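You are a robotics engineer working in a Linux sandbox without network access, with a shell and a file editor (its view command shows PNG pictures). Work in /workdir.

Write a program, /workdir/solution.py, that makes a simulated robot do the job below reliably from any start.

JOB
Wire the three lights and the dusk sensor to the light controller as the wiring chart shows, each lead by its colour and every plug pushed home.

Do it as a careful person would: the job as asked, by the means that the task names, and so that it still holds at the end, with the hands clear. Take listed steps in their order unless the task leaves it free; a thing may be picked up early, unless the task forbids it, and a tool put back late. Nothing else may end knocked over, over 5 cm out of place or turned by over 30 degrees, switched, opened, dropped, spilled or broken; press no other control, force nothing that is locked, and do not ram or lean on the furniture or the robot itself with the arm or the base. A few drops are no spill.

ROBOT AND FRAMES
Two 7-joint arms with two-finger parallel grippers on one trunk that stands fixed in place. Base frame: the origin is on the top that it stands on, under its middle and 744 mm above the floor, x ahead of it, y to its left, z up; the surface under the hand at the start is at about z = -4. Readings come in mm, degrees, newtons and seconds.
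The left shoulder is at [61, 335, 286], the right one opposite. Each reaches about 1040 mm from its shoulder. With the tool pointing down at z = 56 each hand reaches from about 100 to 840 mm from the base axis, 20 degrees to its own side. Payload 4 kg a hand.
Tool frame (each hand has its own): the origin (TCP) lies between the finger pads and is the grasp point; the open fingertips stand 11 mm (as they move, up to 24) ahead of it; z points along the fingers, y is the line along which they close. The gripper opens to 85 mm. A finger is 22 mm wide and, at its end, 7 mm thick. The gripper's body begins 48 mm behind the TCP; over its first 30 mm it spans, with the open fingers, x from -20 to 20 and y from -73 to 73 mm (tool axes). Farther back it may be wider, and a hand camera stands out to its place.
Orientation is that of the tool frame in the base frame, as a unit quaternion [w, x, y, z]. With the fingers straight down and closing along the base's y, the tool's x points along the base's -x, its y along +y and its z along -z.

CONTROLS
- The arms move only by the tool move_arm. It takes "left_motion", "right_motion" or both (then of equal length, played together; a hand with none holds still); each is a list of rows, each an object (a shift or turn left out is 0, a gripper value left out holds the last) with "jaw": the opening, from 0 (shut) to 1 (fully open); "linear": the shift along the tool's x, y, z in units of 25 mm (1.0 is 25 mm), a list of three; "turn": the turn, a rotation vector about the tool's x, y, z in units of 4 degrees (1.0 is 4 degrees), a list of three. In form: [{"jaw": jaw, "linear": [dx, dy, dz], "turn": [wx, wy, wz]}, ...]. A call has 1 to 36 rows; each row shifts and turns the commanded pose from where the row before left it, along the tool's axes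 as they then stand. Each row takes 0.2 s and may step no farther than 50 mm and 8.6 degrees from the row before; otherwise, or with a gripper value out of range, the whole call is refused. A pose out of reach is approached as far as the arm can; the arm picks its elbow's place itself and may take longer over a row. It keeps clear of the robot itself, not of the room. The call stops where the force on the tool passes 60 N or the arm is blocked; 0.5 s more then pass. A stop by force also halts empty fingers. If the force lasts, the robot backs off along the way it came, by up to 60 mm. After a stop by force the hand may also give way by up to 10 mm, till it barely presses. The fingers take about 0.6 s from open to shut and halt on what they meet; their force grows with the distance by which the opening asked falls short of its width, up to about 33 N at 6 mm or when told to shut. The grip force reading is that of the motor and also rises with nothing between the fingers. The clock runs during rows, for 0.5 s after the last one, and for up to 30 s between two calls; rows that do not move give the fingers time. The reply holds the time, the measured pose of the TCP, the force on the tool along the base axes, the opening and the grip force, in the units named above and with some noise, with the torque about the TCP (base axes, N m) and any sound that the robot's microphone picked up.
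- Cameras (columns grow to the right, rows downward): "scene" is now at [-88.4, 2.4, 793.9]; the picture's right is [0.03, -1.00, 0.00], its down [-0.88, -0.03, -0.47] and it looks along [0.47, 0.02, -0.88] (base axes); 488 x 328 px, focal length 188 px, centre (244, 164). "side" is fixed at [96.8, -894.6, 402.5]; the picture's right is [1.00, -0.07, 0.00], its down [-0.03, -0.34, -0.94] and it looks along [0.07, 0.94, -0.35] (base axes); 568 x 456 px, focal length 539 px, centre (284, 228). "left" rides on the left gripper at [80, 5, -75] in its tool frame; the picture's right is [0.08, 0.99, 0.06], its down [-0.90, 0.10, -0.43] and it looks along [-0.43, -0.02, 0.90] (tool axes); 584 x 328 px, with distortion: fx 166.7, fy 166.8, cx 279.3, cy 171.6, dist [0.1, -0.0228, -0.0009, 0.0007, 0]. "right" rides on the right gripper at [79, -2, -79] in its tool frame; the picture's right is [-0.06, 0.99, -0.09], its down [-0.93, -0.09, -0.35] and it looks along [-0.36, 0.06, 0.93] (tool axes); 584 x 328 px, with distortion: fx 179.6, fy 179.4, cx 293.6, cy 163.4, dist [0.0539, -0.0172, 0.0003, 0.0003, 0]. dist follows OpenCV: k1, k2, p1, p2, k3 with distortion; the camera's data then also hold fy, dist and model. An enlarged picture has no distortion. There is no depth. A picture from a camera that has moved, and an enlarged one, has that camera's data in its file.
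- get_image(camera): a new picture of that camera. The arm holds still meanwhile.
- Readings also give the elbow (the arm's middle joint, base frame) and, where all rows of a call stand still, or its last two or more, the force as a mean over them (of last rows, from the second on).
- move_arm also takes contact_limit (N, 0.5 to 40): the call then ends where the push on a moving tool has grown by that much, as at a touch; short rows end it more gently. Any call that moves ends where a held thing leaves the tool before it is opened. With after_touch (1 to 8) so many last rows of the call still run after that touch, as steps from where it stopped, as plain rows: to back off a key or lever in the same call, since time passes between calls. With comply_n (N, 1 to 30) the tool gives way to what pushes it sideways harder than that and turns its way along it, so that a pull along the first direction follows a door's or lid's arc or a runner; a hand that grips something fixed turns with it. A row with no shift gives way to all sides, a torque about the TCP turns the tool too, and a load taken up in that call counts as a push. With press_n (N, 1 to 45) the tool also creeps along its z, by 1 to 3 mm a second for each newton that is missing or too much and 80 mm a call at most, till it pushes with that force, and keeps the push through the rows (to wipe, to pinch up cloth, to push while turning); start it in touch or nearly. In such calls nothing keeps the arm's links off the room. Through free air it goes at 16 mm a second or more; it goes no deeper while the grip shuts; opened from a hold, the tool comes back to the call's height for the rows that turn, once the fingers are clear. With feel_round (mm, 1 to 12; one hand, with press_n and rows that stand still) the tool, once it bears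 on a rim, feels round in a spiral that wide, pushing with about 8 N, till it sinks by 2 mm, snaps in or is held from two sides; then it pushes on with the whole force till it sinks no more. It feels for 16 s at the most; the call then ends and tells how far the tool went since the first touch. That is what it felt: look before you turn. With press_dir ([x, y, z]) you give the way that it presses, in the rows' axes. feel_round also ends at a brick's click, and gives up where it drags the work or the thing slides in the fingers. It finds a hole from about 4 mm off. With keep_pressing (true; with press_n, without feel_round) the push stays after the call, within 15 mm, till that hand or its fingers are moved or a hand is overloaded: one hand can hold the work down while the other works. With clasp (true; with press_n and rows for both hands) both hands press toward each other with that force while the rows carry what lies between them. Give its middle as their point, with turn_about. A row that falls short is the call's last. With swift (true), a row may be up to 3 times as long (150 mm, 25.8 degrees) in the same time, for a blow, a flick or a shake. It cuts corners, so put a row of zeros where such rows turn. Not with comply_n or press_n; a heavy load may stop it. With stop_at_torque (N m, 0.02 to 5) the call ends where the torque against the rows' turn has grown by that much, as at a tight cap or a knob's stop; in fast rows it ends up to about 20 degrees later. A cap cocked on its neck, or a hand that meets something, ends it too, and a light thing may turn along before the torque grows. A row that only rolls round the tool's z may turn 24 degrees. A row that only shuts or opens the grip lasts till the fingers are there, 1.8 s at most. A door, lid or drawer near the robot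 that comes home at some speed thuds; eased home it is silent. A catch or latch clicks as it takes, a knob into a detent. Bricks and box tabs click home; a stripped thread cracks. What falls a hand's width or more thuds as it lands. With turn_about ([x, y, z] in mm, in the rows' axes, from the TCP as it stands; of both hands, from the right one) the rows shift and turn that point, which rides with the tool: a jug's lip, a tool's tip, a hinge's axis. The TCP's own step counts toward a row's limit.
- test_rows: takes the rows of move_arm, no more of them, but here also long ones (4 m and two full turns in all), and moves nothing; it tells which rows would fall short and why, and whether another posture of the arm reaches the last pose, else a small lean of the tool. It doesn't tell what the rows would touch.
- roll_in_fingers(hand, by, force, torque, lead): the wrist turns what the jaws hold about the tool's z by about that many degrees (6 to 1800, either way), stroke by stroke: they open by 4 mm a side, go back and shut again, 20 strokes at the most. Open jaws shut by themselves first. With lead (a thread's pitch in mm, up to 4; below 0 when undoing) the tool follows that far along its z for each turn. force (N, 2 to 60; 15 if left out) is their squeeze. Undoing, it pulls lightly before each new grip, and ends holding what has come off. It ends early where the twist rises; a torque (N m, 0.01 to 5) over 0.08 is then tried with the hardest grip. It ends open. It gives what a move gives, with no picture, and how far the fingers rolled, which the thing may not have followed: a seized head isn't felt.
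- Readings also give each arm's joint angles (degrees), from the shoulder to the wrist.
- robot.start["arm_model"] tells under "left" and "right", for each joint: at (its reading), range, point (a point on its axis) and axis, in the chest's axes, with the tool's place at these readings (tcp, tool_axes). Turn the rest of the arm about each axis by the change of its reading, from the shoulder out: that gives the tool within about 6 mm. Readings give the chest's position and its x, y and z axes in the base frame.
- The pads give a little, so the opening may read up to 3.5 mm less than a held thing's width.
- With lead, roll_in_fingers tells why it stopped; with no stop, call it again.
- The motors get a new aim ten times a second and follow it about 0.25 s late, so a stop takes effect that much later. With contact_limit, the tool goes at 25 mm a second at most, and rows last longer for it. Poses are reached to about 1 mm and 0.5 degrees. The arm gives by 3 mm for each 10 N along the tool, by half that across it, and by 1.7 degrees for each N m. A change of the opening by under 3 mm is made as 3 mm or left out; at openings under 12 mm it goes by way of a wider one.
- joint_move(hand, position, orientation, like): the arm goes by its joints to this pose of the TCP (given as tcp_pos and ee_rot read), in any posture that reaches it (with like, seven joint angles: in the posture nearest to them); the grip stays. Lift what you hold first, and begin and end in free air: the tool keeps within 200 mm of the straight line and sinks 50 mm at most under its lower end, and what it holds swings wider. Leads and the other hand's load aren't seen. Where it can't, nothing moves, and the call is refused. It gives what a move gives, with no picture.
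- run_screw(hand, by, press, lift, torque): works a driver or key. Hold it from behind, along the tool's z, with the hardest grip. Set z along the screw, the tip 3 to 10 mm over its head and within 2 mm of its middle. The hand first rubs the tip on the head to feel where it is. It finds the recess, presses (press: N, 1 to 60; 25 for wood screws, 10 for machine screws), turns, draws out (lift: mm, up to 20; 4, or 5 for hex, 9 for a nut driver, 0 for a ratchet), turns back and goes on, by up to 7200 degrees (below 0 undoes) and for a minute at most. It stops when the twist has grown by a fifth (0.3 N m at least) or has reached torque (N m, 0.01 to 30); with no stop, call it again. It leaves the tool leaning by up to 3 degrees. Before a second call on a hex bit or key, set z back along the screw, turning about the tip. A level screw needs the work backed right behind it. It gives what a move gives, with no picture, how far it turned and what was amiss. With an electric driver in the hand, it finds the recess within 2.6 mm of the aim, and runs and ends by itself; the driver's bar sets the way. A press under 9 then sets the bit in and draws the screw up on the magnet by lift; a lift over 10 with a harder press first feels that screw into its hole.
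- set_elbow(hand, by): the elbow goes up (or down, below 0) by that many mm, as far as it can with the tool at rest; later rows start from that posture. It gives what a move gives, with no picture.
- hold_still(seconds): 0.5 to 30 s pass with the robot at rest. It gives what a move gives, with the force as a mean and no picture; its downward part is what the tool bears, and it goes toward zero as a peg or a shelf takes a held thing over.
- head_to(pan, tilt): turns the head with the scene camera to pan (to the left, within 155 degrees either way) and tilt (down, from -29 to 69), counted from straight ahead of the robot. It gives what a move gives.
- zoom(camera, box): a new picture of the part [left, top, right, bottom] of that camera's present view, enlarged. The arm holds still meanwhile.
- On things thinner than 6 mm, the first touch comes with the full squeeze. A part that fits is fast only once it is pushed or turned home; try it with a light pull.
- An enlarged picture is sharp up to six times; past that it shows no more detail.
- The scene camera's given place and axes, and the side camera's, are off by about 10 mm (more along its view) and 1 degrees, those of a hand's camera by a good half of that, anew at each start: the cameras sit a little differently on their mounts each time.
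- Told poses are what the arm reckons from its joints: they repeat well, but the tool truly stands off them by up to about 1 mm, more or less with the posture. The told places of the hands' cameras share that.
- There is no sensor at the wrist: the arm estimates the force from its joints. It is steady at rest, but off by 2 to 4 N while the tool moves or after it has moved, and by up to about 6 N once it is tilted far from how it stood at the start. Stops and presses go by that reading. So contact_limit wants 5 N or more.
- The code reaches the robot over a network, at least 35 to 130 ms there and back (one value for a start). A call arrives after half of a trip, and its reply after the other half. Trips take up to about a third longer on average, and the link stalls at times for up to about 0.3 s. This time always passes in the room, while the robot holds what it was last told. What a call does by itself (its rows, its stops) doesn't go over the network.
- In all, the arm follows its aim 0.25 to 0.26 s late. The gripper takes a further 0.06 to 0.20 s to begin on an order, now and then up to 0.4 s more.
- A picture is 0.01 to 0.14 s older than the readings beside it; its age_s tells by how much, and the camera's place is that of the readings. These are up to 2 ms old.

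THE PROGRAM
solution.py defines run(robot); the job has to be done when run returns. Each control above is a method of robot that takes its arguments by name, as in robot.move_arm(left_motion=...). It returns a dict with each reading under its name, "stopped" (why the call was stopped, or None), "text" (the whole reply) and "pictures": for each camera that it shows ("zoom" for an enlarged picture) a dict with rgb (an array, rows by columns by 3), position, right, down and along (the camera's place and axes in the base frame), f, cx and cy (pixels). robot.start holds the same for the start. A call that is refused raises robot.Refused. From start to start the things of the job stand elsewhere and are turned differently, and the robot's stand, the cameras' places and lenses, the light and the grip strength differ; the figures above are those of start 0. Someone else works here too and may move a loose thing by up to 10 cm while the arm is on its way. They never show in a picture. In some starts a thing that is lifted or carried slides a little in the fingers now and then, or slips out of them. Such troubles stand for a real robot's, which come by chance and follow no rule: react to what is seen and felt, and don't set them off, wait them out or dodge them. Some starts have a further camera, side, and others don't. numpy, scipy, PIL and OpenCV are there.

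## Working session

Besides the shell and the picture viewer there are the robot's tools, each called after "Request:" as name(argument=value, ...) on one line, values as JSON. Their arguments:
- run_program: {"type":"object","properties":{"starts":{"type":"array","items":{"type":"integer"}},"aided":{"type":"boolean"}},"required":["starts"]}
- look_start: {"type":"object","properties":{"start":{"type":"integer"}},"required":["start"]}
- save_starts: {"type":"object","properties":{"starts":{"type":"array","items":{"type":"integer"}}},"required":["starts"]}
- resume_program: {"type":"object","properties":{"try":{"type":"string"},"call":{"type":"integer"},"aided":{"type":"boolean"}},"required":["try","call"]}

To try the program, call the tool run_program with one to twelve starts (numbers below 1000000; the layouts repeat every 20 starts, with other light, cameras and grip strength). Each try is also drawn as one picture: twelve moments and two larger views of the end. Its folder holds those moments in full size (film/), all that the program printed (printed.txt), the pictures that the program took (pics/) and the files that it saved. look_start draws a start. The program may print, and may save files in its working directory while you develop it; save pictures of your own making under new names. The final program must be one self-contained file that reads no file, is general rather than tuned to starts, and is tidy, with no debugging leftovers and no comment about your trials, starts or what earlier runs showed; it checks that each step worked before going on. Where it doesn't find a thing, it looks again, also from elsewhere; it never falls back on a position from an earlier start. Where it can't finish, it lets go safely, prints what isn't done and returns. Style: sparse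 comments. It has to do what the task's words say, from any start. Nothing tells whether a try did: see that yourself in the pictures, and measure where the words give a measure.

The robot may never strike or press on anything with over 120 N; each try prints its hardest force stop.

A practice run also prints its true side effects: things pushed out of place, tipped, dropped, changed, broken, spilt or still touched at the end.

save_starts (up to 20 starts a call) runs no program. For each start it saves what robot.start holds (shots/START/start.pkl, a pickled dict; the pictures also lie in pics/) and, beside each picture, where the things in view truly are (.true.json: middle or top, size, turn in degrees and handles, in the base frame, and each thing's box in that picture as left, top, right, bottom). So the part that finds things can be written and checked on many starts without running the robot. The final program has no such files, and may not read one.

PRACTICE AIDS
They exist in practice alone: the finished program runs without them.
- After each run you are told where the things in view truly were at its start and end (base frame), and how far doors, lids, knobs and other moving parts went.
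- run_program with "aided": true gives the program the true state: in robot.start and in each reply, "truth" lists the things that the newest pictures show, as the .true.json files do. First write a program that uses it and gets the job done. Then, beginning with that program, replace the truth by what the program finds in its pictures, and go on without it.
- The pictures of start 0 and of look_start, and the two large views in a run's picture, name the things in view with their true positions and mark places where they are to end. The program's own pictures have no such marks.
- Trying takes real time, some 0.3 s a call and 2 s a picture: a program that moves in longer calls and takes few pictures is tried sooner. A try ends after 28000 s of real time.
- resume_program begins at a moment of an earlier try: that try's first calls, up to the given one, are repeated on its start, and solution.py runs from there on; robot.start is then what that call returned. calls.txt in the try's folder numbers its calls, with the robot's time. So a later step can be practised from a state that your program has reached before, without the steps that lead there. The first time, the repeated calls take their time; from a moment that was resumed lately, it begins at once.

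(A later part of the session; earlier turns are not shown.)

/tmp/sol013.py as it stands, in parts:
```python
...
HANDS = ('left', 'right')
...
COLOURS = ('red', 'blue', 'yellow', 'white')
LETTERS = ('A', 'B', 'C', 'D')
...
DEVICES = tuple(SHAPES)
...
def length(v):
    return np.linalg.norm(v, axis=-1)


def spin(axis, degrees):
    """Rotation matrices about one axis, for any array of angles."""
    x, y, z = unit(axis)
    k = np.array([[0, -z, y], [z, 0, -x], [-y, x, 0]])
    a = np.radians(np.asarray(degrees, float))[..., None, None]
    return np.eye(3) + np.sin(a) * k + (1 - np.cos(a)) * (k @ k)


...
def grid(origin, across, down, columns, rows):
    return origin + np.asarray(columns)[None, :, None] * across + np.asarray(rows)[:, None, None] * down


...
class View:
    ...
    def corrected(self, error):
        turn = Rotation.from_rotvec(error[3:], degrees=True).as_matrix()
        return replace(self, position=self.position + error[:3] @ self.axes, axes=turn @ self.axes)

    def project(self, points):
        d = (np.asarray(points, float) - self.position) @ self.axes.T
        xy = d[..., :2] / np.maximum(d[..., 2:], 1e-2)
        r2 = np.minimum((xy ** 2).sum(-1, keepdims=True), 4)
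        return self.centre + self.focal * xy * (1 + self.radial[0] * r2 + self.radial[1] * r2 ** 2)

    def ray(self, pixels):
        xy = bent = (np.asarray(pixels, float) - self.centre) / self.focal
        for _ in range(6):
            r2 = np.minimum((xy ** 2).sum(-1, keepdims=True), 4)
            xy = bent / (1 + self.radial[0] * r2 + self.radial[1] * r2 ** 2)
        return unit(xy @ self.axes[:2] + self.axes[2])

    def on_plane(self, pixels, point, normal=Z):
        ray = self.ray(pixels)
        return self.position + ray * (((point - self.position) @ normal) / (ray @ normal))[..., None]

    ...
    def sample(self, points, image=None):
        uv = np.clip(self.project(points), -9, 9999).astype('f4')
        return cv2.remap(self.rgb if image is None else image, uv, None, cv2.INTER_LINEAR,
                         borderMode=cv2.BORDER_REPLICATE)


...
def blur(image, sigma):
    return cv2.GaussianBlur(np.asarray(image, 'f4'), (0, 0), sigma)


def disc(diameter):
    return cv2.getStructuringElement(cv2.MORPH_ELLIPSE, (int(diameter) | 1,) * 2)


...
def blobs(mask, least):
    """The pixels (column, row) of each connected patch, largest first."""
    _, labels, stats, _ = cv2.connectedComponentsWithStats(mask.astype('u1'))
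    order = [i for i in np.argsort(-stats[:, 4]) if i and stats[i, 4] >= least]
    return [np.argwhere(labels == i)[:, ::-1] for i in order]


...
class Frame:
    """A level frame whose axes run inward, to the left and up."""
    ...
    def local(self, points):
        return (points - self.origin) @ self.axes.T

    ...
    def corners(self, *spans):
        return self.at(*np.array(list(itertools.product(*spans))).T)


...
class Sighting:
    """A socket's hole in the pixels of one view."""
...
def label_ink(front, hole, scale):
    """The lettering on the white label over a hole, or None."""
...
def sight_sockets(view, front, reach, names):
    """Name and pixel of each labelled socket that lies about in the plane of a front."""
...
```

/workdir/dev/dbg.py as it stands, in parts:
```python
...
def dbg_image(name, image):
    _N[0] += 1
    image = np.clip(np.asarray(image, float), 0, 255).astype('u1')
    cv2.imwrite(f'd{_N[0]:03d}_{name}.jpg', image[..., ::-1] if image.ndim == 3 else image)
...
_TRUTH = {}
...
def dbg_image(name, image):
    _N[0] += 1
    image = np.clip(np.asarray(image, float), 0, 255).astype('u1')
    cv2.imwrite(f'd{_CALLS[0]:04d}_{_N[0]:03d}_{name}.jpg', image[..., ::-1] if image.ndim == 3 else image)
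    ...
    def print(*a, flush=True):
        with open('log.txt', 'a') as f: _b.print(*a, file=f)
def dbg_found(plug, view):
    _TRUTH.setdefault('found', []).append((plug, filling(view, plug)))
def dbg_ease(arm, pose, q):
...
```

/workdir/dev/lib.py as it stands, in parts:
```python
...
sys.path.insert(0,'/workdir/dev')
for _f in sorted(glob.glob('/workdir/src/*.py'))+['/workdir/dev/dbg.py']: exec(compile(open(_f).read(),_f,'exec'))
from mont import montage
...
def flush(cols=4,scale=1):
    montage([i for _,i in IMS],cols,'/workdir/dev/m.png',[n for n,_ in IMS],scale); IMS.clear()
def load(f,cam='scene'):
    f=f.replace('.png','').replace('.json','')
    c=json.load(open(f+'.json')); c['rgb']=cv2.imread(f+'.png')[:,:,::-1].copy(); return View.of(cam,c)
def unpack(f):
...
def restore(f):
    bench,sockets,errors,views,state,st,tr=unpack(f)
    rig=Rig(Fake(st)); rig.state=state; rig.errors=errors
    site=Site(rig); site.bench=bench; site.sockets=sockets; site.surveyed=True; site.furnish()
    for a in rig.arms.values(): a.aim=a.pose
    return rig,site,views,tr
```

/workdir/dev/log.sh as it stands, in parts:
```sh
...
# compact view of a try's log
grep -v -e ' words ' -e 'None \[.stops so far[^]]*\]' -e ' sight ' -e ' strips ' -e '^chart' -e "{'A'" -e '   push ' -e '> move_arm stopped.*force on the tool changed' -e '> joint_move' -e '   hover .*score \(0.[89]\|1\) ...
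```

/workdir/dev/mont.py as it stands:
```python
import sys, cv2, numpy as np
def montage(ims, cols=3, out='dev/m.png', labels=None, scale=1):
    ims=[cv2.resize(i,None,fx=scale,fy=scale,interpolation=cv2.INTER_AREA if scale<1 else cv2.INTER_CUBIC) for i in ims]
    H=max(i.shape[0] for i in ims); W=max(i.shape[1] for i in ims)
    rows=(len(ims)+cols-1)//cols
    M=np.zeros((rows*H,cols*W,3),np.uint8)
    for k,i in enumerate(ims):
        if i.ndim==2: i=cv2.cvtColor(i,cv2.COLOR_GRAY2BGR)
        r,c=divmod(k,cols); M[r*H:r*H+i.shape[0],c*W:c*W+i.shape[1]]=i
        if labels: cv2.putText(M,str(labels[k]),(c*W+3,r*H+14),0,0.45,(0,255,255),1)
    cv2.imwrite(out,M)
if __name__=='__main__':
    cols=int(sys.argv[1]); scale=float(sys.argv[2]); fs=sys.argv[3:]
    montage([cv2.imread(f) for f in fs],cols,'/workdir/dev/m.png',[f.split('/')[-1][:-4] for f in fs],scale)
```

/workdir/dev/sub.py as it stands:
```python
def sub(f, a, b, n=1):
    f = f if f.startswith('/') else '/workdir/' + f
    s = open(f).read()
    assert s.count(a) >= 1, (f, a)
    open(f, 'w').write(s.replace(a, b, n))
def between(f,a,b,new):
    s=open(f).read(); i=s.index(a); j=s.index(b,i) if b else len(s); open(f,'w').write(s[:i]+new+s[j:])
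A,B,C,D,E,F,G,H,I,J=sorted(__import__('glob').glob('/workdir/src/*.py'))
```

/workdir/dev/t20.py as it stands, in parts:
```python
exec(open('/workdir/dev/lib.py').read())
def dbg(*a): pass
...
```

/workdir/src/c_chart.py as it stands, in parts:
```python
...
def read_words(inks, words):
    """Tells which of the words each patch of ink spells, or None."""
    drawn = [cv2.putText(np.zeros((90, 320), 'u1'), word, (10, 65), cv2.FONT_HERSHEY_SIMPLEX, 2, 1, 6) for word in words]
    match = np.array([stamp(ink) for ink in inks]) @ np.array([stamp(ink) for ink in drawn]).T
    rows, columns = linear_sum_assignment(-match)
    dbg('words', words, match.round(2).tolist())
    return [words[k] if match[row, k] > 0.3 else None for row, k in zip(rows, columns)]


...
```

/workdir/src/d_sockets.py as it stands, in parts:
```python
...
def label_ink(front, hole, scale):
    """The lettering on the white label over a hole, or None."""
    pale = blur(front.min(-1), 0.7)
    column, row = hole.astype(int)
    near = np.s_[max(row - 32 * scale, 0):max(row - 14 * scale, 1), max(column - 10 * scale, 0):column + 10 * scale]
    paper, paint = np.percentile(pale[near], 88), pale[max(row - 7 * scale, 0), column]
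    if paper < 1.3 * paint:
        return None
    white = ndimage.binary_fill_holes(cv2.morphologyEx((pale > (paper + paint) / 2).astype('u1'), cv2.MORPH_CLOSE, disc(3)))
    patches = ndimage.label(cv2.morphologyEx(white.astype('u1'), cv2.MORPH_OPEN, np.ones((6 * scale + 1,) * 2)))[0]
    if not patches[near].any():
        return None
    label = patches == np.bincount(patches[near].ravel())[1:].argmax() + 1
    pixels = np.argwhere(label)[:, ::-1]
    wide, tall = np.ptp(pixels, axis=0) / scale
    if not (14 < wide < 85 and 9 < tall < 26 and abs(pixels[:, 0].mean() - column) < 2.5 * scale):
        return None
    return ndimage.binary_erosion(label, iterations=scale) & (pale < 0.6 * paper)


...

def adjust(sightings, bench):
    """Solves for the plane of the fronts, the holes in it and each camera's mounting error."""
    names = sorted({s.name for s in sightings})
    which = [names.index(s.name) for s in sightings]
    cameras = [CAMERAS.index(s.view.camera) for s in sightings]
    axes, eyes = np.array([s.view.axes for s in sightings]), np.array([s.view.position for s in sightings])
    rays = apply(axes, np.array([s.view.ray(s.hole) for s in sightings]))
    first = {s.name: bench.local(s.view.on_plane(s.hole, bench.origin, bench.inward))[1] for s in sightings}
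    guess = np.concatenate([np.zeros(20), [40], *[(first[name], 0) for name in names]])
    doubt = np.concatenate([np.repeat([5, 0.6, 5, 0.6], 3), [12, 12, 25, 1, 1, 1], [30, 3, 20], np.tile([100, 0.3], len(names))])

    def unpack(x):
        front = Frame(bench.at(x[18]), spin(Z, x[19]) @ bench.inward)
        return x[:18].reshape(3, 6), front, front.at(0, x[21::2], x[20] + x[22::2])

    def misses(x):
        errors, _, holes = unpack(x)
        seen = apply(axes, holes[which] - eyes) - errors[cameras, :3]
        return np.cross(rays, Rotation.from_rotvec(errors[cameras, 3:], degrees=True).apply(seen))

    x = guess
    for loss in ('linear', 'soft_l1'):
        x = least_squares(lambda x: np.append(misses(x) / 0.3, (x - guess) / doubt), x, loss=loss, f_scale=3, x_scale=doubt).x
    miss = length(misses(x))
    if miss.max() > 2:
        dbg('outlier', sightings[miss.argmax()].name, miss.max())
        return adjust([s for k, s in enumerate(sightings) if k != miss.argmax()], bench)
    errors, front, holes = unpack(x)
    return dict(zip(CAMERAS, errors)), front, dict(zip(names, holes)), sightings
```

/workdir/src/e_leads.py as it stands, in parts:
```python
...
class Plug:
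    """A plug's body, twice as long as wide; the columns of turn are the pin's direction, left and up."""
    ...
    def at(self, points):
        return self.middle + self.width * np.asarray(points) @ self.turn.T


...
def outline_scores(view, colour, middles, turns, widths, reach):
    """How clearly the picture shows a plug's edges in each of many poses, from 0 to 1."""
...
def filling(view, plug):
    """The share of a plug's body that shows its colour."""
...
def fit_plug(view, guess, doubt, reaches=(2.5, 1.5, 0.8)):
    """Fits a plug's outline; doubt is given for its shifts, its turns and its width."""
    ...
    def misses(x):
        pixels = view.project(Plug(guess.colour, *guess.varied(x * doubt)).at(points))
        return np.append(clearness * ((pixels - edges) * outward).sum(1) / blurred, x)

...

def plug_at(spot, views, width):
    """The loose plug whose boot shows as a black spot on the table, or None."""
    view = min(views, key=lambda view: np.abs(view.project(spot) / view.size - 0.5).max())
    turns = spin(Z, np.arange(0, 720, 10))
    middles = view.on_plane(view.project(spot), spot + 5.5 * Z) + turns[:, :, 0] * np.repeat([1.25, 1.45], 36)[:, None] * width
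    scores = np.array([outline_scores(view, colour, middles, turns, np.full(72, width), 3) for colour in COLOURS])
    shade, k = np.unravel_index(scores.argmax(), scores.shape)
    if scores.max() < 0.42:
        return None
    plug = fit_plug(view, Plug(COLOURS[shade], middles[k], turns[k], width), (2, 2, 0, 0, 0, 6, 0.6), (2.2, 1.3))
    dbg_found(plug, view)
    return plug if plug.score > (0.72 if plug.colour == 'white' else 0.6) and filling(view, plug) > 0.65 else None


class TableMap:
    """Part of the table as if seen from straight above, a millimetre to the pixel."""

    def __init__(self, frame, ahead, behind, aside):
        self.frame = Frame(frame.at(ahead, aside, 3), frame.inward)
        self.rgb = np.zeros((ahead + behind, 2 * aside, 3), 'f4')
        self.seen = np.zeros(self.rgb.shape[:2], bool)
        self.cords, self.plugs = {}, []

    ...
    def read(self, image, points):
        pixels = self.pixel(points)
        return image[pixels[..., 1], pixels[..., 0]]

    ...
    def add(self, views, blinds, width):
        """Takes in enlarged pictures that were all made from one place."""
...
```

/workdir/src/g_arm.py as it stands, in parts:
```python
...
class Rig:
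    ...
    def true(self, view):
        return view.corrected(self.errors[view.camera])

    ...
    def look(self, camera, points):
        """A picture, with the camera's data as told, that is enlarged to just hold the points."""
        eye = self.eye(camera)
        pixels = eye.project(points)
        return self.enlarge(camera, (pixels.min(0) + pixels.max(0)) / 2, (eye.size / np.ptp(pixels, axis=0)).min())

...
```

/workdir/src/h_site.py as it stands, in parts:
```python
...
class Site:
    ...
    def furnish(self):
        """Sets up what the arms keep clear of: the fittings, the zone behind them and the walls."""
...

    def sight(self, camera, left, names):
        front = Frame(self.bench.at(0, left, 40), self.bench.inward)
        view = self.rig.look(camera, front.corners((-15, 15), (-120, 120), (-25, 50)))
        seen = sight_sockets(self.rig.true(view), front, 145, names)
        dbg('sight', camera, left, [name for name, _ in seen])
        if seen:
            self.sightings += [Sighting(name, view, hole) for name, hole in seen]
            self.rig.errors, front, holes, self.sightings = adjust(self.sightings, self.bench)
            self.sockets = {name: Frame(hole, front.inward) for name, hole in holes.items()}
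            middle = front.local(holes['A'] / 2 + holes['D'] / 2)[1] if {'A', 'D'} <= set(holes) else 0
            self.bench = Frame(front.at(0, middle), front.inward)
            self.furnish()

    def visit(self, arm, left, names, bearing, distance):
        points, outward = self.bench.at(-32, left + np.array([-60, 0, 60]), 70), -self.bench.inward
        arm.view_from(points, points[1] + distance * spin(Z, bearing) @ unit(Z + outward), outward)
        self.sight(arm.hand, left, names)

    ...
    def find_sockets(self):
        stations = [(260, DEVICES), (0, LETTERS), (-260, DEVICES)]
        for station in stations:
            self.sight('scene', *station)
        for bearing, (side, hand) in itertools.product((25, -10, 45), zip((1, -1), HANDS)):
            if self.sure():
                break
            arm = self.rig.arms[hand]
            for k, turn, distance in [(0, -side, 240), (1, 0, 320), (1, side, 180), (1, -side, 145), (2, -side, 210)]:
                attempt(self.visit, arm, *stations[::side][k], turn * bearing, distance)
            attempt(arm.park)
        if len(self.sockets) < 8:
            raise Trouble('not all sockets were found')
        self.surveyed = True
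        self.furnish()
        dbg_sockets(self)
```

View /workdir/dev/m.png

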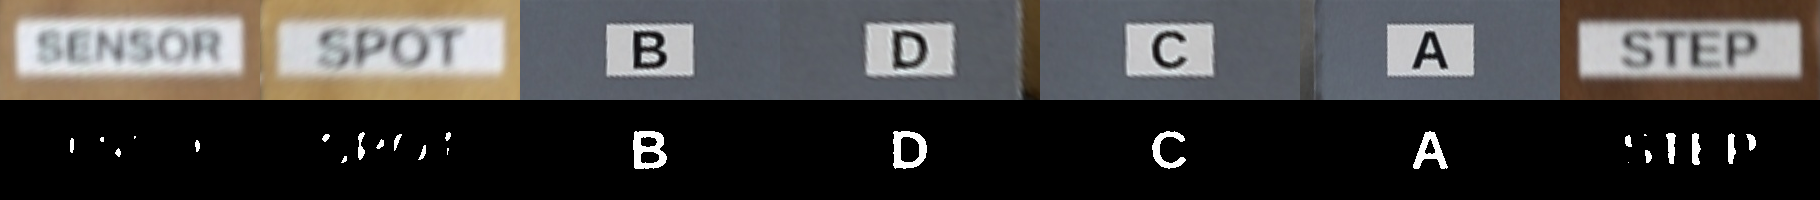

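```bash
cd /workdir && cat > dev/t21.py <<'EOF'
exec(open('/workdir/dev/lib.py').read())
import re
def dbg(*a): M.append(np.array(a[2]))
M=[]
if not os.path.exists('/tmp/labels.pkl'):
    S=[]
    for d in sorted(glob.glob('/workdir/runs/024_*')+glob.glob('/workdir/runs/016_*')+glob.glob('/workdir/runs/013_*')):
        if not os.path.exists(d+'/log.txt'): continue
        for c,cam,left in re.findall(r'\[(\d+) \d+s\] sight (\w+) (-?\d+)',open(d+'/log.txt').read()):
            im=cv2.imread(glob.glob(f'{d}/d{int(c):04d}_*front.jpg')[0])[...,::-1].astype('f4')
            mag=(np.minimum(im[...,0],im[...,2])-im[...,1])>25
            H=sorted([(b.min(0)+b.max(0))/2 for b in blobs(cv2.dilate(mag.astype('u1'),disc(5)),200)],key=lambda h:h[0])
            names={'260':('POST','STEP'),'0':LETTERS,'-260':('SPOT','SENSOR')}[left]
            if len(H)==len(names): S+=[(d[-3:],cam,n,im.astype('u1'),h) for n,h in zip(names,H)]
    pickle.dump(S,open('/tmp/labels.pkl','wb'))
R={}
for run,cam,n,im,h in pickle.load(open('/tmp/labels.pkl','rb')):
    ink=label_ink(im.astype('f4'),h,4)
    if ink is None: continue
    W=LETTERS if n in LETTERS else DEVICES
    read_words([ink],W); m=M[-1][0]; k=W.index(n)
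    R.setdefault((cam=='scene',n in LETTERS),[]).append((m[k],m[k]-np.delete(m,k).max()))
for k,v in R.items():
    v=np.array(v); print(k,len(v),'match',np.percentile(v[:,0],[0,3,10,50]).round(2).tolist(),'margin',np.percentile(v[:,1],[0,3,10,50]).round(2).tolist())
EOF
python3 dev/t21.py; cat > /tmp/e.py <<'EOF'
exec(open('/workdir/dev/sub.py').read())
sub(D, "    return ndimage.binary_erosion(label, iterations=scale) & (pale < 0.6 * paper)\n",
"""    ink = ndimage.binary_erosion(label, iterations=scale + 2) * np.maximum(0.95 * paper - pale, 0)
    return np.minimum(1.3 * ink / (np.percentile(ink[label], 97) + 1), 1)
""")
EOF
python3 /tmp/e.py; python3 dev/t21.py; sed -n 62,100p src/c_chart.py; grep -h ' words ' runs/024_*/log.txt | grep -e '^\[[0-9] ' | cut -c1-200 | head -6
```

```text
    """Gives each colour's controller letter and device."""
    sheet = chart_sheet(view, inward)
    bright = sheet.max(-1)
    ink = 1 - bright / np.percentile(bright[:, 100:390], 75, axis=1, keepdims=True)
    dark = (ink > 0.35) & (np.ptp(sheet, axis=-1) < 0.45 * bright + 10)
    panels = blobs(cv2.morphologyEx(ndimage.binary_fill_holes(dark[:275, :130]).astype('u1'), cv2.MORPH_OPEN, disc(21)), 5000)
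    if not panels:
        raise Trouble('the chart cannot be read')
    (left, top), (right, bottom) = panels[0].min(0), panels[0].max(0)
    print_on_panel = ink[top + 4:bottom - 3, left + 10:right - 9] < 0.3
    glyphs = sorted(blobs(print_on_panel, 80)[:4], key=lambda glyph: glyph[:, 1].mean())
    if len(glyphs) < 4:
        raise Trouble('the chart cannot be read')
    letters, words, starts, ends = [], [], [], []
    for glyph in glyphs:
        (x0, y0), (x1, y1) = glyph.min(0), glyph.max(0)
        row = top + 4 + (y0 + y1) // 2
        letters.append(print_on_panel[y0:y1 + 1, x0:x1 + 1])
        starts.append(symbol_colour(sheet[row - 4:row + 5, right + 5:right + 14]))
        ends.append(symbol_colour(sheet[row - 4:row + 5, 258:267]))
        words.append(word_ink(ink[row - 17:row + 18, 276:392]))
    dbg_image('chart', sheet)
    letters, words = read_words(letters, LETTERS), read_words(words, DEVICES)
    if len(set(starts)) < 4 or len(set(ends)) < 4 or None in letters + words:
        raise Trouble('the chart cannot be read')
    return {colour: (letters[starts.index(colour)], words[ends.index(colour)]) for colour in starts}


def word_ink(ink):
    """Keeps the lettering and drops the frame round it."""
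    word, ink = np.zeros(ink.shape), blur(ink, 0.8)
    for pixels in blobs(ink > 0.55 * np.percentile(ink, 97), 25):
        rows = pixels[:, 1]
        if 10 < np.ptp(rows) < 29 and abs(rows.mean() - len(ink) / 2) < 8 and np.ptp(pixels[:, 0]) > 5:
            word[rows, pixels[:, 0]] = 1
    return word


[8 11s] words ('A', 'B', 'C', 'D') [[0.91, -0.31, -0.29, -0.4], [-0.09, 0.7, 0.53, 0.55], [-0.3, 0.37, 0.93, 0.51], [-0.34, 0.62, 0.58, 0.91]]
[8 11s] words ('POST', 'STEP', 'SPOT', 'SENSOR') [[0.14, 0.86, 0.36, 0.31], [0.94, 0.04, 0.45, -0.06], [-0.13, 0.11, -0.11, 0.78], [0.43, 0.31, 0.88, 0.03]]
[9 11s] words ('A', 'B', 'C', 'D') [[0.91, -0.33, -0.27, -0.4], [-0.12, 0.76, 0.55, 0.55], [-0.25, 0.36, 0.92, 0.46], [-0.36, 0.61, 0.52, 0.92]]
[9 11s] words ('POST', 'STEP', 'SPOT', 'SENSOR') [[0.11, 0.9, 0.35, 0.28], [0.93, 0.06, 0.47, -0.05], [-0.11, 0.17, -0.12, 0.83], [0.44, 0.3, 0.89, -0.0]]
[8 8s] words ('A', 'B', 'C', 'D') [[0.91, -0.32, -0.27, -0.39], [-0.19, 0.75, 0.58, 0.57], [-0.3, 0.4, 0.94, 0.52], [-0.44, 0.68, 0.6, 0.96]]
[8 8s] words ('POST', 'STEP', 'SPOT', 'SENSOR') [[0.13, 0.91, 0.34, 0.29], [0.94, 0.0, 0.43, -0.09], [-0.1, 0.26, -0.05, 0.88], [0.39, 0.28, 0.88, 0.01]]bash:  7270 Killed                     python3 dev/t21.py
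Traceback (most recent call last):
  File "/workdir/dev/t21.py", line 17, in <module>
    for run,cam,n,im,h in pickle.load(open('/tmp/labels.pkl','rb')):
                          ~~~~~~~~~~~^^^^^^^^^^^^^^^^^^^^^^^^^^^^^^
EOFError: Ran out of input
```

```bash
cd /workdir && rm /tmp/labels.pkl; python3 - <<'EOF'
s=open('dev/t21.py').read()
s=s.replace("S+=[(d[-3:],cam,n,im.astype('u1'),h) for n,h in zip(names,H)]","S+=[(d[-3:],cam,n,cv2.getRectSubPix(im.astype('u1'),(401,221),(float(int(h[0])),float(int(h[1]))-90)),np.array([200.,200.])) for n,h in zip(names,H)]")
open('dev/t21.py','w').write(s)
EOF
python3 dev/t21.py; cp src/d_sockets.py /tmp/d.py; python3 - <<'EOF'
exec(open('/workdir/dev/sub.py').read())
sub(D,"    return np.minimum(1.3 * ink","    return ndimage.binary_erosion(label, iterations=scale) & (pale < 0.6 * paper)\n    return np.minimum(1.3 * ink")
EOF
echo OLD; python3 dev/t21.py; cp /tmp/d.py src/d_sockets.py
```

```text
(True, False) 102 match [0.46, 0.67, 0.75, 0.84] margin [0.42, 0.47, 0.48, 0.54]
(True, True) 100 match [0.67, 0.72, 0.75, 0.89] margin [0.1, 0.11, 0.14, 0.36]
(False, False) 260 match [-0.31, 0.63, 0.75, 0.89] margin [-0.8, 0.47, 0.5, 0.53]
(False, True) 780 match [0.26, 0.72, 0.79, 0.91] margin [0.03, 0.14, 0.16, 0.36]
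OLD
(True, False) 102 match [0.16, 0.25, 0.34, 0.8] margin [0.02, 0.18, 0.37, 0.49]
(True, True) 100 match [0.48, 0.54, 0.68, 0.86] margin [0.08, 0.1, 0.14, 0.28]
(False, False) 260 match [-0.16, 0.16, 0.47, 0.89] margin [-0.67, 0.15, 0.36, 0.51]
(False, True) 780 match [-0.44, 0.67, 0.8, 0.91] margin [-0.65, 0.14, 0.17, 0.3]
```

```bash
cd /workdir && cat > /tmp/e.py <<'EOF'
exec(open('/workdir/dev/sub.py').read())
sub(C, "match[row, k] > 0.3 else", "match[row, k] > 0.45 else")
sub(D, '''def adjust(sightings, bench):''', '''def spot_sockets(views, sockets):
    """Sightings of known sockets in far views that are all off by about the same shift."""
    aside, up, marks = np.arange(-70, 70, 0.5), np.arange(-180, 180, 0.5), {}
    for name, socket in sockets.items():
        front, label = (np.log(views[name].sample(grid(socket.at(up=height), socket.left, Z, aside, up)) + 12) for height in (0, 24))
        spot = blur(front.max(-1), 7) - blur(front.max(-1), 2.8)
        marks[name] = np.tanh(4 * cv2.morphologyEx(spot, cv2.MORPH_TOPHAT, np.ones((1, 21))).clip(0, np.maximum(spot, 0))) ** 2
        marks[name] *= np.clip(3 * blur(label.min(-1) - front.min(-1), 8), 0, 1)
    votes = blur(sum(cv2.dilate(mark, np.ones((61, 25))) for mark in marks.values()), 12)
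    row, column = np.unravel_index(votes.argmax(), votes.shape)
    near = np.exp(-np.add.outer(((up - up[row]) / 70) ** 2, ((aside - aside[column]) / 30) ** 2))
    sightings = []
    for name, mark in marks.items():
        row, column = np.unravel_index((mark * near).argmax(), near.shape)
        dbg('  mark', name, mark[row, column], aside[column], up[row])
        if (mark * near).max() > 0.12:
            sightings.append(Sighting(name, views[name], views[name].project(sockets[name].at(0, aside[column], up[row]))))
    return sightings


def adjust(sightings, bench):''')
sub(D, '''    x = guess
    for loss in ('linear', 'soft_l1'):
        x = least_squares(lambda x: np.append(misses(x) / 0.3, (x - guess) / doubt), x, loss=loss, f_scale=3, x_scale=doubt).x
''', '''    def residuals(x, bound):
        miss = misses(x)
        return np.append(miss / 0.3 / (1 + (miss / bound) ** 2) ** 0.25, (x - guess) / doubt)

    x = guess
    for bound in (100, 1):
        x = least_squares(residuals, x, x_scale=doubt, args=[bound]).x
''')
between(H, "    def sight(self, camera, left, names):", "    def visit(", '''    def settle(self, sightings):
        self.rig.errors, front, holes, self.sightings = adjust(sightings, self.bench)
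        self.sockets = {name: Frame(hole, front.inward) for name, hole in holes.items()}
        middle = front.local(holes['A'] / 2 + holes['D'] / 2)[1] if {'A', 'D'} <= set(holes) else 0
        self.bench = Frame(front.at(0, middle), front.inward)
        self.furnish()

    def sight(self, camera, left, names):
        front = Frame(self.bench.at(0, left, 40), self.bench.inward)
        view = self.rig.look(camera, front.corners((-15, 15), (-120, 120), (-25, 50)))
        seen = sight_sockets(self.rig.true(view), front, 145, names)
        dbg('sight', camera, left, [name for name, _ in seen])
        if seen:
            self.settle(self.sightings + [Sighting(name, view, hole) for name, hole in seen])

    def align_head(self):
        """Sets the head's camera right by the sockets as the hands have found them."""
        self.rig.errors['scene'] = np.zeros(6)
        views = {left: self.rig.look('scene', self.bench.corners((-50, 50), (left - 150, left + 150), (0, 90))) for left in (260, 0, -260)}
        views = {name: views[min(views, key=lambda left: length(self.bench.at(0, left) - socket.origin))] for name, socket in self.sockets.items()}
        spotted = spot_sockets(views, self.sockets)
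        names = {s.name for s in self.sightings if s.view.camera in HANDS}
        self.settle(spotted + [s for s in self.sightings if s.view.camera in HANDS or s.name not in names])

''')
sub(H, '''        self.surveyed = True
        self.furnish()
''', '''        self.surveyed = True
        self.furnish()
''')
sub(H, '''        if len(self.sockets) < 8:
''', '''        if len(self.sockets) == 8 and sum(s.view.camera == 'scene' for s in self.sightings) < 7:
            self.align_head()
        if len(self.sockets) < 8:
''')
EOF
python3 /tmp/e.py; ls runs/024_start247/pics | head -30 | tr '\n' ' '; sed -n 30,50p dev/lib.py
```

```text
000_left.json 000_left.png 000_right.json 000_right.png 000_scene.json 000_scene.png 000_side.json 000_side.png 001_zoom.json 001_zoom.png 002_zoom.json 002_zoom.png 007_scene.json 007_scene.png 008_zoom.json 008_zoom.png 009_zoom.json 009_zoom.png 011_scene.json 011_scene.png 012_zoom.json 012_zoom.png 013_zoom.json 013_zoom.png 014_zoom.json 014_zoom.png 017_zoom.json 017_zoom.png 019_zoom.json 019_zoom.png     def __init__(s,st): s.start=st
def restore(f):
    bench,sockets,errors,views,state,st,tr=unpack(f)
    rig=Rig(Fake(st)); rig.state=state; rig.errors=errors
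    site=Site(rig); site.bench=bench; site.sockets=sockets; site.surveyed=True; site.furnish()
    for a in rig.arms.values(): a.aim=a.pose
    return rig,site,views,tr
```

```bash
cd /workdir && cat > dev/t22.py <<'EOF'
exec(open('/workdir/dev/lib.py').read())
import re
L=[]
def dbg(*a): L.append(a)
for d in sorted(glob.glob('/workdir/runs/024_*')+glob.glob('/workdir/runs/016_*')):
    rig,site,_,_=restore(glob.glob(d+'/*site.pkl')[0])
    V={int(l):load(f'{d}/pics/{int(c)+1:03d}_zoom') for c,l in re.findall(r'\[(\d+) \d+s\] sight scene (-?\d+)',open(d+'/log.txt').read())}
    views={n:V[min(V,key=lambda l:length(site.bench.at(0,l)-s.origin))] for n,s in site.sockets.items()}
    L.clear(); S=spot_sockets(views,site.sockets)
    def miss(e): return np.array([np.cross(s.view.corrected(e).ray(s.hole),site.sockets[s.name].origin-s.view.corrected(e).position) for s in S])
    e=least_squares(lambda e:np.append(miss(e)/0.3,e/[12,12,25,1,1,1]),np.zeros(6)).x
    print(d[-3:],len(S),'min mark %.2f'%min(a[2] for a in L),'shift',np.mean([a[3:] for a in L],0),'ptp',np.ptp([a[3:] for a in L],axis=0),'miss %.2f'%length(miss(e)).max(),e,rig.errors['scene'])
EOF
python3 dev/t22.py
```

```text
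212 8 min mark 0.96 shift [  1.4 -58.4] ptp [43.5  7.5] miss 0.44 [ -6.6 -10.7   6.2  -1.2  -0.3  -0.4] [ -7.5 -10.7  10.9  -1.2  -0.4  -0.4]
221 8 min mark 0.94 shift [-2.9  3.8] ptp [6.  6.5] miss 0.28 [-0.5 -0.2 10.9 -0.1  0.1 -0.2] [-3.6 -2.1 12.1  0.  -0.1 -0.3]
225 8 min mark 0.97 shift [ -8.6 -15.3] ptp [ 3.5 27. ] miss 0.22 [-17.6  -3.1 -14.7  -0.2  -0.8   1. ] [-13.8  -2.8 -15.   -0.2  -0.5   1.1]
227 7 min mark 0.17 shift [-33.5 115.6] ptp [ 31.5 107. ] miss 23.50 [ -5.8  -7.7 116.6   2.5   0.1  -0.4] [ 5.4 -5.1 -1.  -0.5 -0.6  0.1]
229 8 min mark 0.95 shift [ 20.6 -28.2] ptp [22.5  9.5] miss 0.63 [ 5.3 -3.9  0.1 -0.3 -0.9 -0.4] [ 3.6 -4.5  3.1 -0.3 -1.1 -0.5]
231 8 min mark 0.97 shift [ 8.6 21.4] ptp [5.  4.5] miss 0.52 [-1.3  4.3 14.2  0.  -0.6  0.2] [ 0.3  3.7 12.   0.1 -0.5  0.2]
233 8 min mark 0.93 shift [1.6 6.8] ptp [ 2.5 17. ] miss 0.17 [ 9.   7.3  1.4 -0.3  0.7 -0.7] [ 7.4  6.6 -0.3 -0.2  0.6 -0.7]
234 8 min mark 0.40 shift [  3.6 -23.9] ptp [6. 7.] miss 0.43 [  2.5   2.5 -20.8  -0.5   0.    0.4] [  2.9   3.4 -20.7  -0.6   0.1   0.4]
235 8 min mark 0.48 shift [ 31.9 -15.8] ptp [33. 21.] miss 0.85 [ 3.6 11.4 -0.8  0.3 -0.4 -0.5] [  1.4   5.8 -10.3   0.6  -0.2  -0.1]
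236 8 min mark 0.95 shift [ 5.6 32.1] ptp [25.   1.5] miss 0.81 [ 3.4  5.7 -4.9  0.6 -0.3  0.1] [ 6.7  4.2 -9.3  0.7 -0.1  0.1]
237 8 min mark 0.87 shift [11.5  9.6] ptp [11.5  5. ] miss 0.44 [ 7.9 -1.8 -5.2  0.  -0.3  0.2] [ 5.7 -0.5 -7.3 -0.  -0.4  0.2]
238 8 min mark 0.91 shift [-11.1  19.6] ptp [15.  6.] miss 0.75 [ 0.2  3.9 -0.6  0.2  0.8 -0.2] [-0.5  3.8 -3.1  0.2  0.7 -0.2]
240 8 min mark 0.96 shift [-8.3 26.2] ptp [14.5 11. ] miss 0.26 [-9.3  6.5  2.7  0.5 -0.2  0.5] [-5.8  6.1  0.9  0.5  0.   0.6]Traceback (most recent call last):
  File "/workdir/dev/t22.py", line 7, in <module>
    V={int(l):load(f'{d}/pics/{int(c)+1:03d}_zoom') for c,l in re.findall(r'\[(\d+) \d+s\] sight scene (-?\d+)',open(d+'/log.txt').read())}
              ~~~~^^^^^^^^^^^^^^^^^^^^^^^^^^^^^^^^^
  File "<string>", line 12, in load
FileNotFoundError: [Errno 2] No such file or directory: '/workdir/runs/024_start241/pics/013_zoom.json'
```

```bash
cd /workdir && cat > /tmp/e.py <<'EOF'
exec(open('/workdir/dev/sub.py').read())
between(D, "def spot_sockets(", "def adjust(", '''def hole_shifts(view, socket):
    """The level shifts that would bring a socket onto a dark spot with a label over it, and how clear each spot is."""
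    points = grid(socket.origin, socket.left, Z, np.arange(-130, 130, 0.5), np.arange(-180, 180, 0.5))
    front, label = (np.log(view.sample(points + up * Z) + 12) for up in (0, 24))
    spot = cv2.morphologyEx(blur(front.max(-1), 2.8), cv2.MORPH_BLACKHAT, np.ones((1, 25)))
    spot = np.minimum(spot, blur(front.max(-1), 7) - blur(front.max(-1), 2.8))
    mark = np.tanh(4 * spot) * np.clip(3 * blur(label.min(-1) - front.min(-1), 8), 0, 1)
    peaks = (spot == cv2.dilate(spot, np.ones((21, 21)))) & (mark > 0.3) | (mark == mark.max())
    return view.on_plane(view.project(points[peaks]), socket.origin) - socket.origin, mark[peaks]


def spot_sockets(views, sockets):
    """Sightings of known sockets in far views that are all off by about the same shift."""
    found = [hole_shifts(views[name], socket) for name, socket in sockets.items()]
    trials = np.vstack([shifts for shifts, _ in found])
    votes = [marks * np.exp(-(cdist(trials, shifts) / 22) ** 2) for shifts, marks in found]
    best = sum(vote.max(1) for vote in votes).argmax()
    dbg('  votes', np.array([vote[best].max() for vote in votes]), trials[best])
    return [Sighting(name, views[name], views[name].project(socket.origin + shifts[vote[best].argmax()]))
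            for (name, socket), (shifts, _), vote in zip(sockets.items(), found, votes) if vote[best].max() > 0.2]


''')
s=open('dev/t22.py').read()
s=s.replace("""'min mark %.2f'%min(a[2] for a in L),'shift',np.mean([a[3:] for a in L],0),'ptp',np.ptp([a[3:] for a in L],axis=0),'miss %.2f'%length(miss(e)).max(),e,rig.errors['scene'])""","*L[0][1:],'miss %.2f'%length(miss(e)).max())")
s=s.replace("    V={int","    if not os.path.exists(d+'/pics/013_zoom.png'): continue\n    V={int")
open('dev/t22.py','w').write(s)
EOF
python3 /tmp/e.py; python3 dev/t22.py 2>&1 | tail -24
```

```text
212 8 [1. 1. 1. 1. 1. 1. 1. 1.] [-31.7   0.6   0. ] miss 0.21
221 8 [1.  1.  1.  1.  0.9 1.  1.  0.9] [ 1.8 -3.4  0. ] miss 0.31
225 8 [1.  1.  1.  1.  0.8 0.8 0.9 0.9] [-8.9 -7.   0. ] miss 0.33
227 8 [0.9 0.9 0.9 0.9 0.9 0.9 1.  0.6] [-22.6   1.9  -0. ] miss 0.62
229 8 [1. 1. 1. 1. 1. 1. 1. 1.] [-15.7  16.    0. ] miss 0.31
231 8 [1.  1.  1.  1.  0.9 0.9 1.  1. ] [11.5  5.5  0. ] miss 0.22
233 8 [1.  1.  1.  1.  0.9 0.9 1.  0.9] [4.3 2.2 0. ] miss 0.20
234 8 [0.9 0.9 0.9 0.9 0.7 0.8 0.9 0.6] [-11.2  -0.7   0. ] miss 0.31
235 8 [0.9 0.9 0.9 0.9 0.8 0.9 1.  0.7] [11.6 18.4  0. ] miss 0.52
236 8 [1. 1. 1. 1. 1. 1. 1. 1.] [18.4 -1.8  0. ] miss 0.18
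237 8 [1.  1.  1.  1.  1.  0.9 1.  1. ] [ 4.7 10.6 -0. ] miss 0.28
238 8 [1. 1. 1. 1. 1. 1. 1. 1.] [ 8.8 -9.5 -0. ] miss 0.40
240 8 [1.  1.  1.  1.  0.9 0.9 1.  1. ] [15.7 -9.1 -0. ] miss 0.50
242 8 [1. 1. 1. 1. 1. 1. 1. 1.] [-2.6  0.1  0. ] miss 0.39
243 8 [1. 1. 1. 1. 1. 1. 1. 1.] [-11.8 -24.9   0. ] miss 0.20
244 8 [1. 1. 1. 1. 1. 1. 1. 1.] [-0.5 -2.4  0. ] miss 0.21
245 8 [1. 1. 1. 1. 1. 1. 1. 1.] [ 7.6 -8.  -0. ] miss 0.36
247 8 [0.7 0.7 0.8 0.8 0.6 0.8 0.9 0.5] [ 7.5 -4.1  0. ] miss 0.59
249 8 [1. 1. 1. 1. 1. 1. 1. 1.] [-4.8  2.4 -0. ] miss 0.17
251 8 [1.  1.  1.  1.  0.9 0.9 1.  1. ] [ -1.8 -38.5  -0. ] miss 0.22
255 8 [0.9 0.9 0.9 0.9 0.8 0.9 1.  0.5] [6.3 5.1 0. ] miss 0.66
257 8 [1.  1.  1.  1.  0.8 0.7 0.9 0.9] [-6. 29. -0.] miss 0.23
259 8 [1.  1.  1.  1.  0.9 0.9 1.  0.9] [-14.8   5.2  -0. ] miss 0.35
```

```bash
cd /workdir && cat > /tmp/e.py <<'EOF'
exec(open('/workdir/dev/sub.py').read())
between(E, "def plug_at(", "class TableMap", '''def plug_at(spot, views, width):
    """The loose plug whose boot shows as a black spot on the table, or None; its cord may prop it up on its nose."""
    view = min(views, key=lambda view: np.abs(view.project(spot) / view.size - 0.5).max())
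    for pitch, height in [(0, 5.5), (22, 18), (42, 29)]:
        turns = spin(Z, np.arange(0, 720, 10)) @ spin(Y, pitch)
        middles = view.on_plane(view.project(spot), spot + height * Z) + turns[:, :, 0] * np.repeat([1.25, 1.45], 36)[:, None] * width
        scores = np.array([outline_scores(view, colour, middles, turns, np.full(72, width), 3) for colour in COLOURS])
        shade, k = np.unravel_index(scores.argmax(), scores.shape)
        if scores.max() > 0.42:
            doubt = (2, 2, 2, 18, 8, 6, 0.2) if pitch else (2, 2, 0, 0, 0, 6, 0.6)
            plug = fit_plug(view, Plug(COLOURS[shade], middles[k], turns[k], width), doubt, (2.2, 1.3))
            dbg_found(plug, view, pitch)
            if plug.score > 0.6 + 0.12 * (plug.colour == 'white') + 0.14 * (pitch > 0) and filling(view, plug) > 0.65:
                return plug
    return None


''')
sub('dev/dbg.py',"def dbg_found(plug, view):","def dbg_found(plug, view, pitch):")
sub('dev/dbg.py',"append((plug, filling(view, plug)))","append((plug, filling(view, plug), pitch))")
EOF
python3 /tmp/e.py; cat > dev/t23.py <<'EOF'
import sys
ARGS=sys.argv[1:]
exec(open('/workdir/dev/lib.py').read())
import re
for r in ARGS:
    d='/workdir/runs/'+r
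    rig,site,_,_=restore(glob.glob(d+'/*site.pkl')[0])
    w=float(re.findall(r' table .* width ([\d.]+)',open(d+'/log.txt').read())[0])
    for f in sorted(glob.glob(d+'/*views.pkl')):
        views,blinds,seated,table,state,head=unpack(f)[:6]
        site.bench.origin[2]=table; m=TableMap(site.bench,40,430,630); _TRUTH['found']=[]
        m.add(views,blinds,w)
        for p,fill,pitch in _TRUTH['found']:
            if any(p is q for q in m.plugs) and (pitch or p.score<0.72):
                v=min(views,key=lambda view:np.abs(view.project(p.middle)/view.size-0.5).max())
                im=np.ascontiguousarray(np.clip(v.rgb,0,255).astype('u1')); k=70/(v.focal[0]*2.4*w/length(p.middle-v.position)); c=v.project(p.middle)
                im=cv2.warpAffine(im,np.array([[k,0,70-k*c[0]],[0,k,70-k*c[1]]]),(140,140))
                eye=(p.turn.T@(v.position-p.middle)/p.width)[None]
                for o in (body_outline,boot_outline):
                    pts,_,ww=o(eye)
                    for uv in v.project(p.at(pts[0][ww[0]>0])): cv2.circle(im,tuple((70+k*(uv-c)).round().astype(int).tolist()),1,(0,255,0),-1)
                dbg_image(f'{r[-3:]}:{os.path.basename(f)[1:5]} {pitch} {p.score*100:.0f}',im)
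flush(12)
EOF
time python3 dev/t23.py 024_start255 024_start257 024_start241 016_start237 016_start235 016_start227
```

```text
real	7m6.686s
user	7m33.554s
sys	0m2.214s
```

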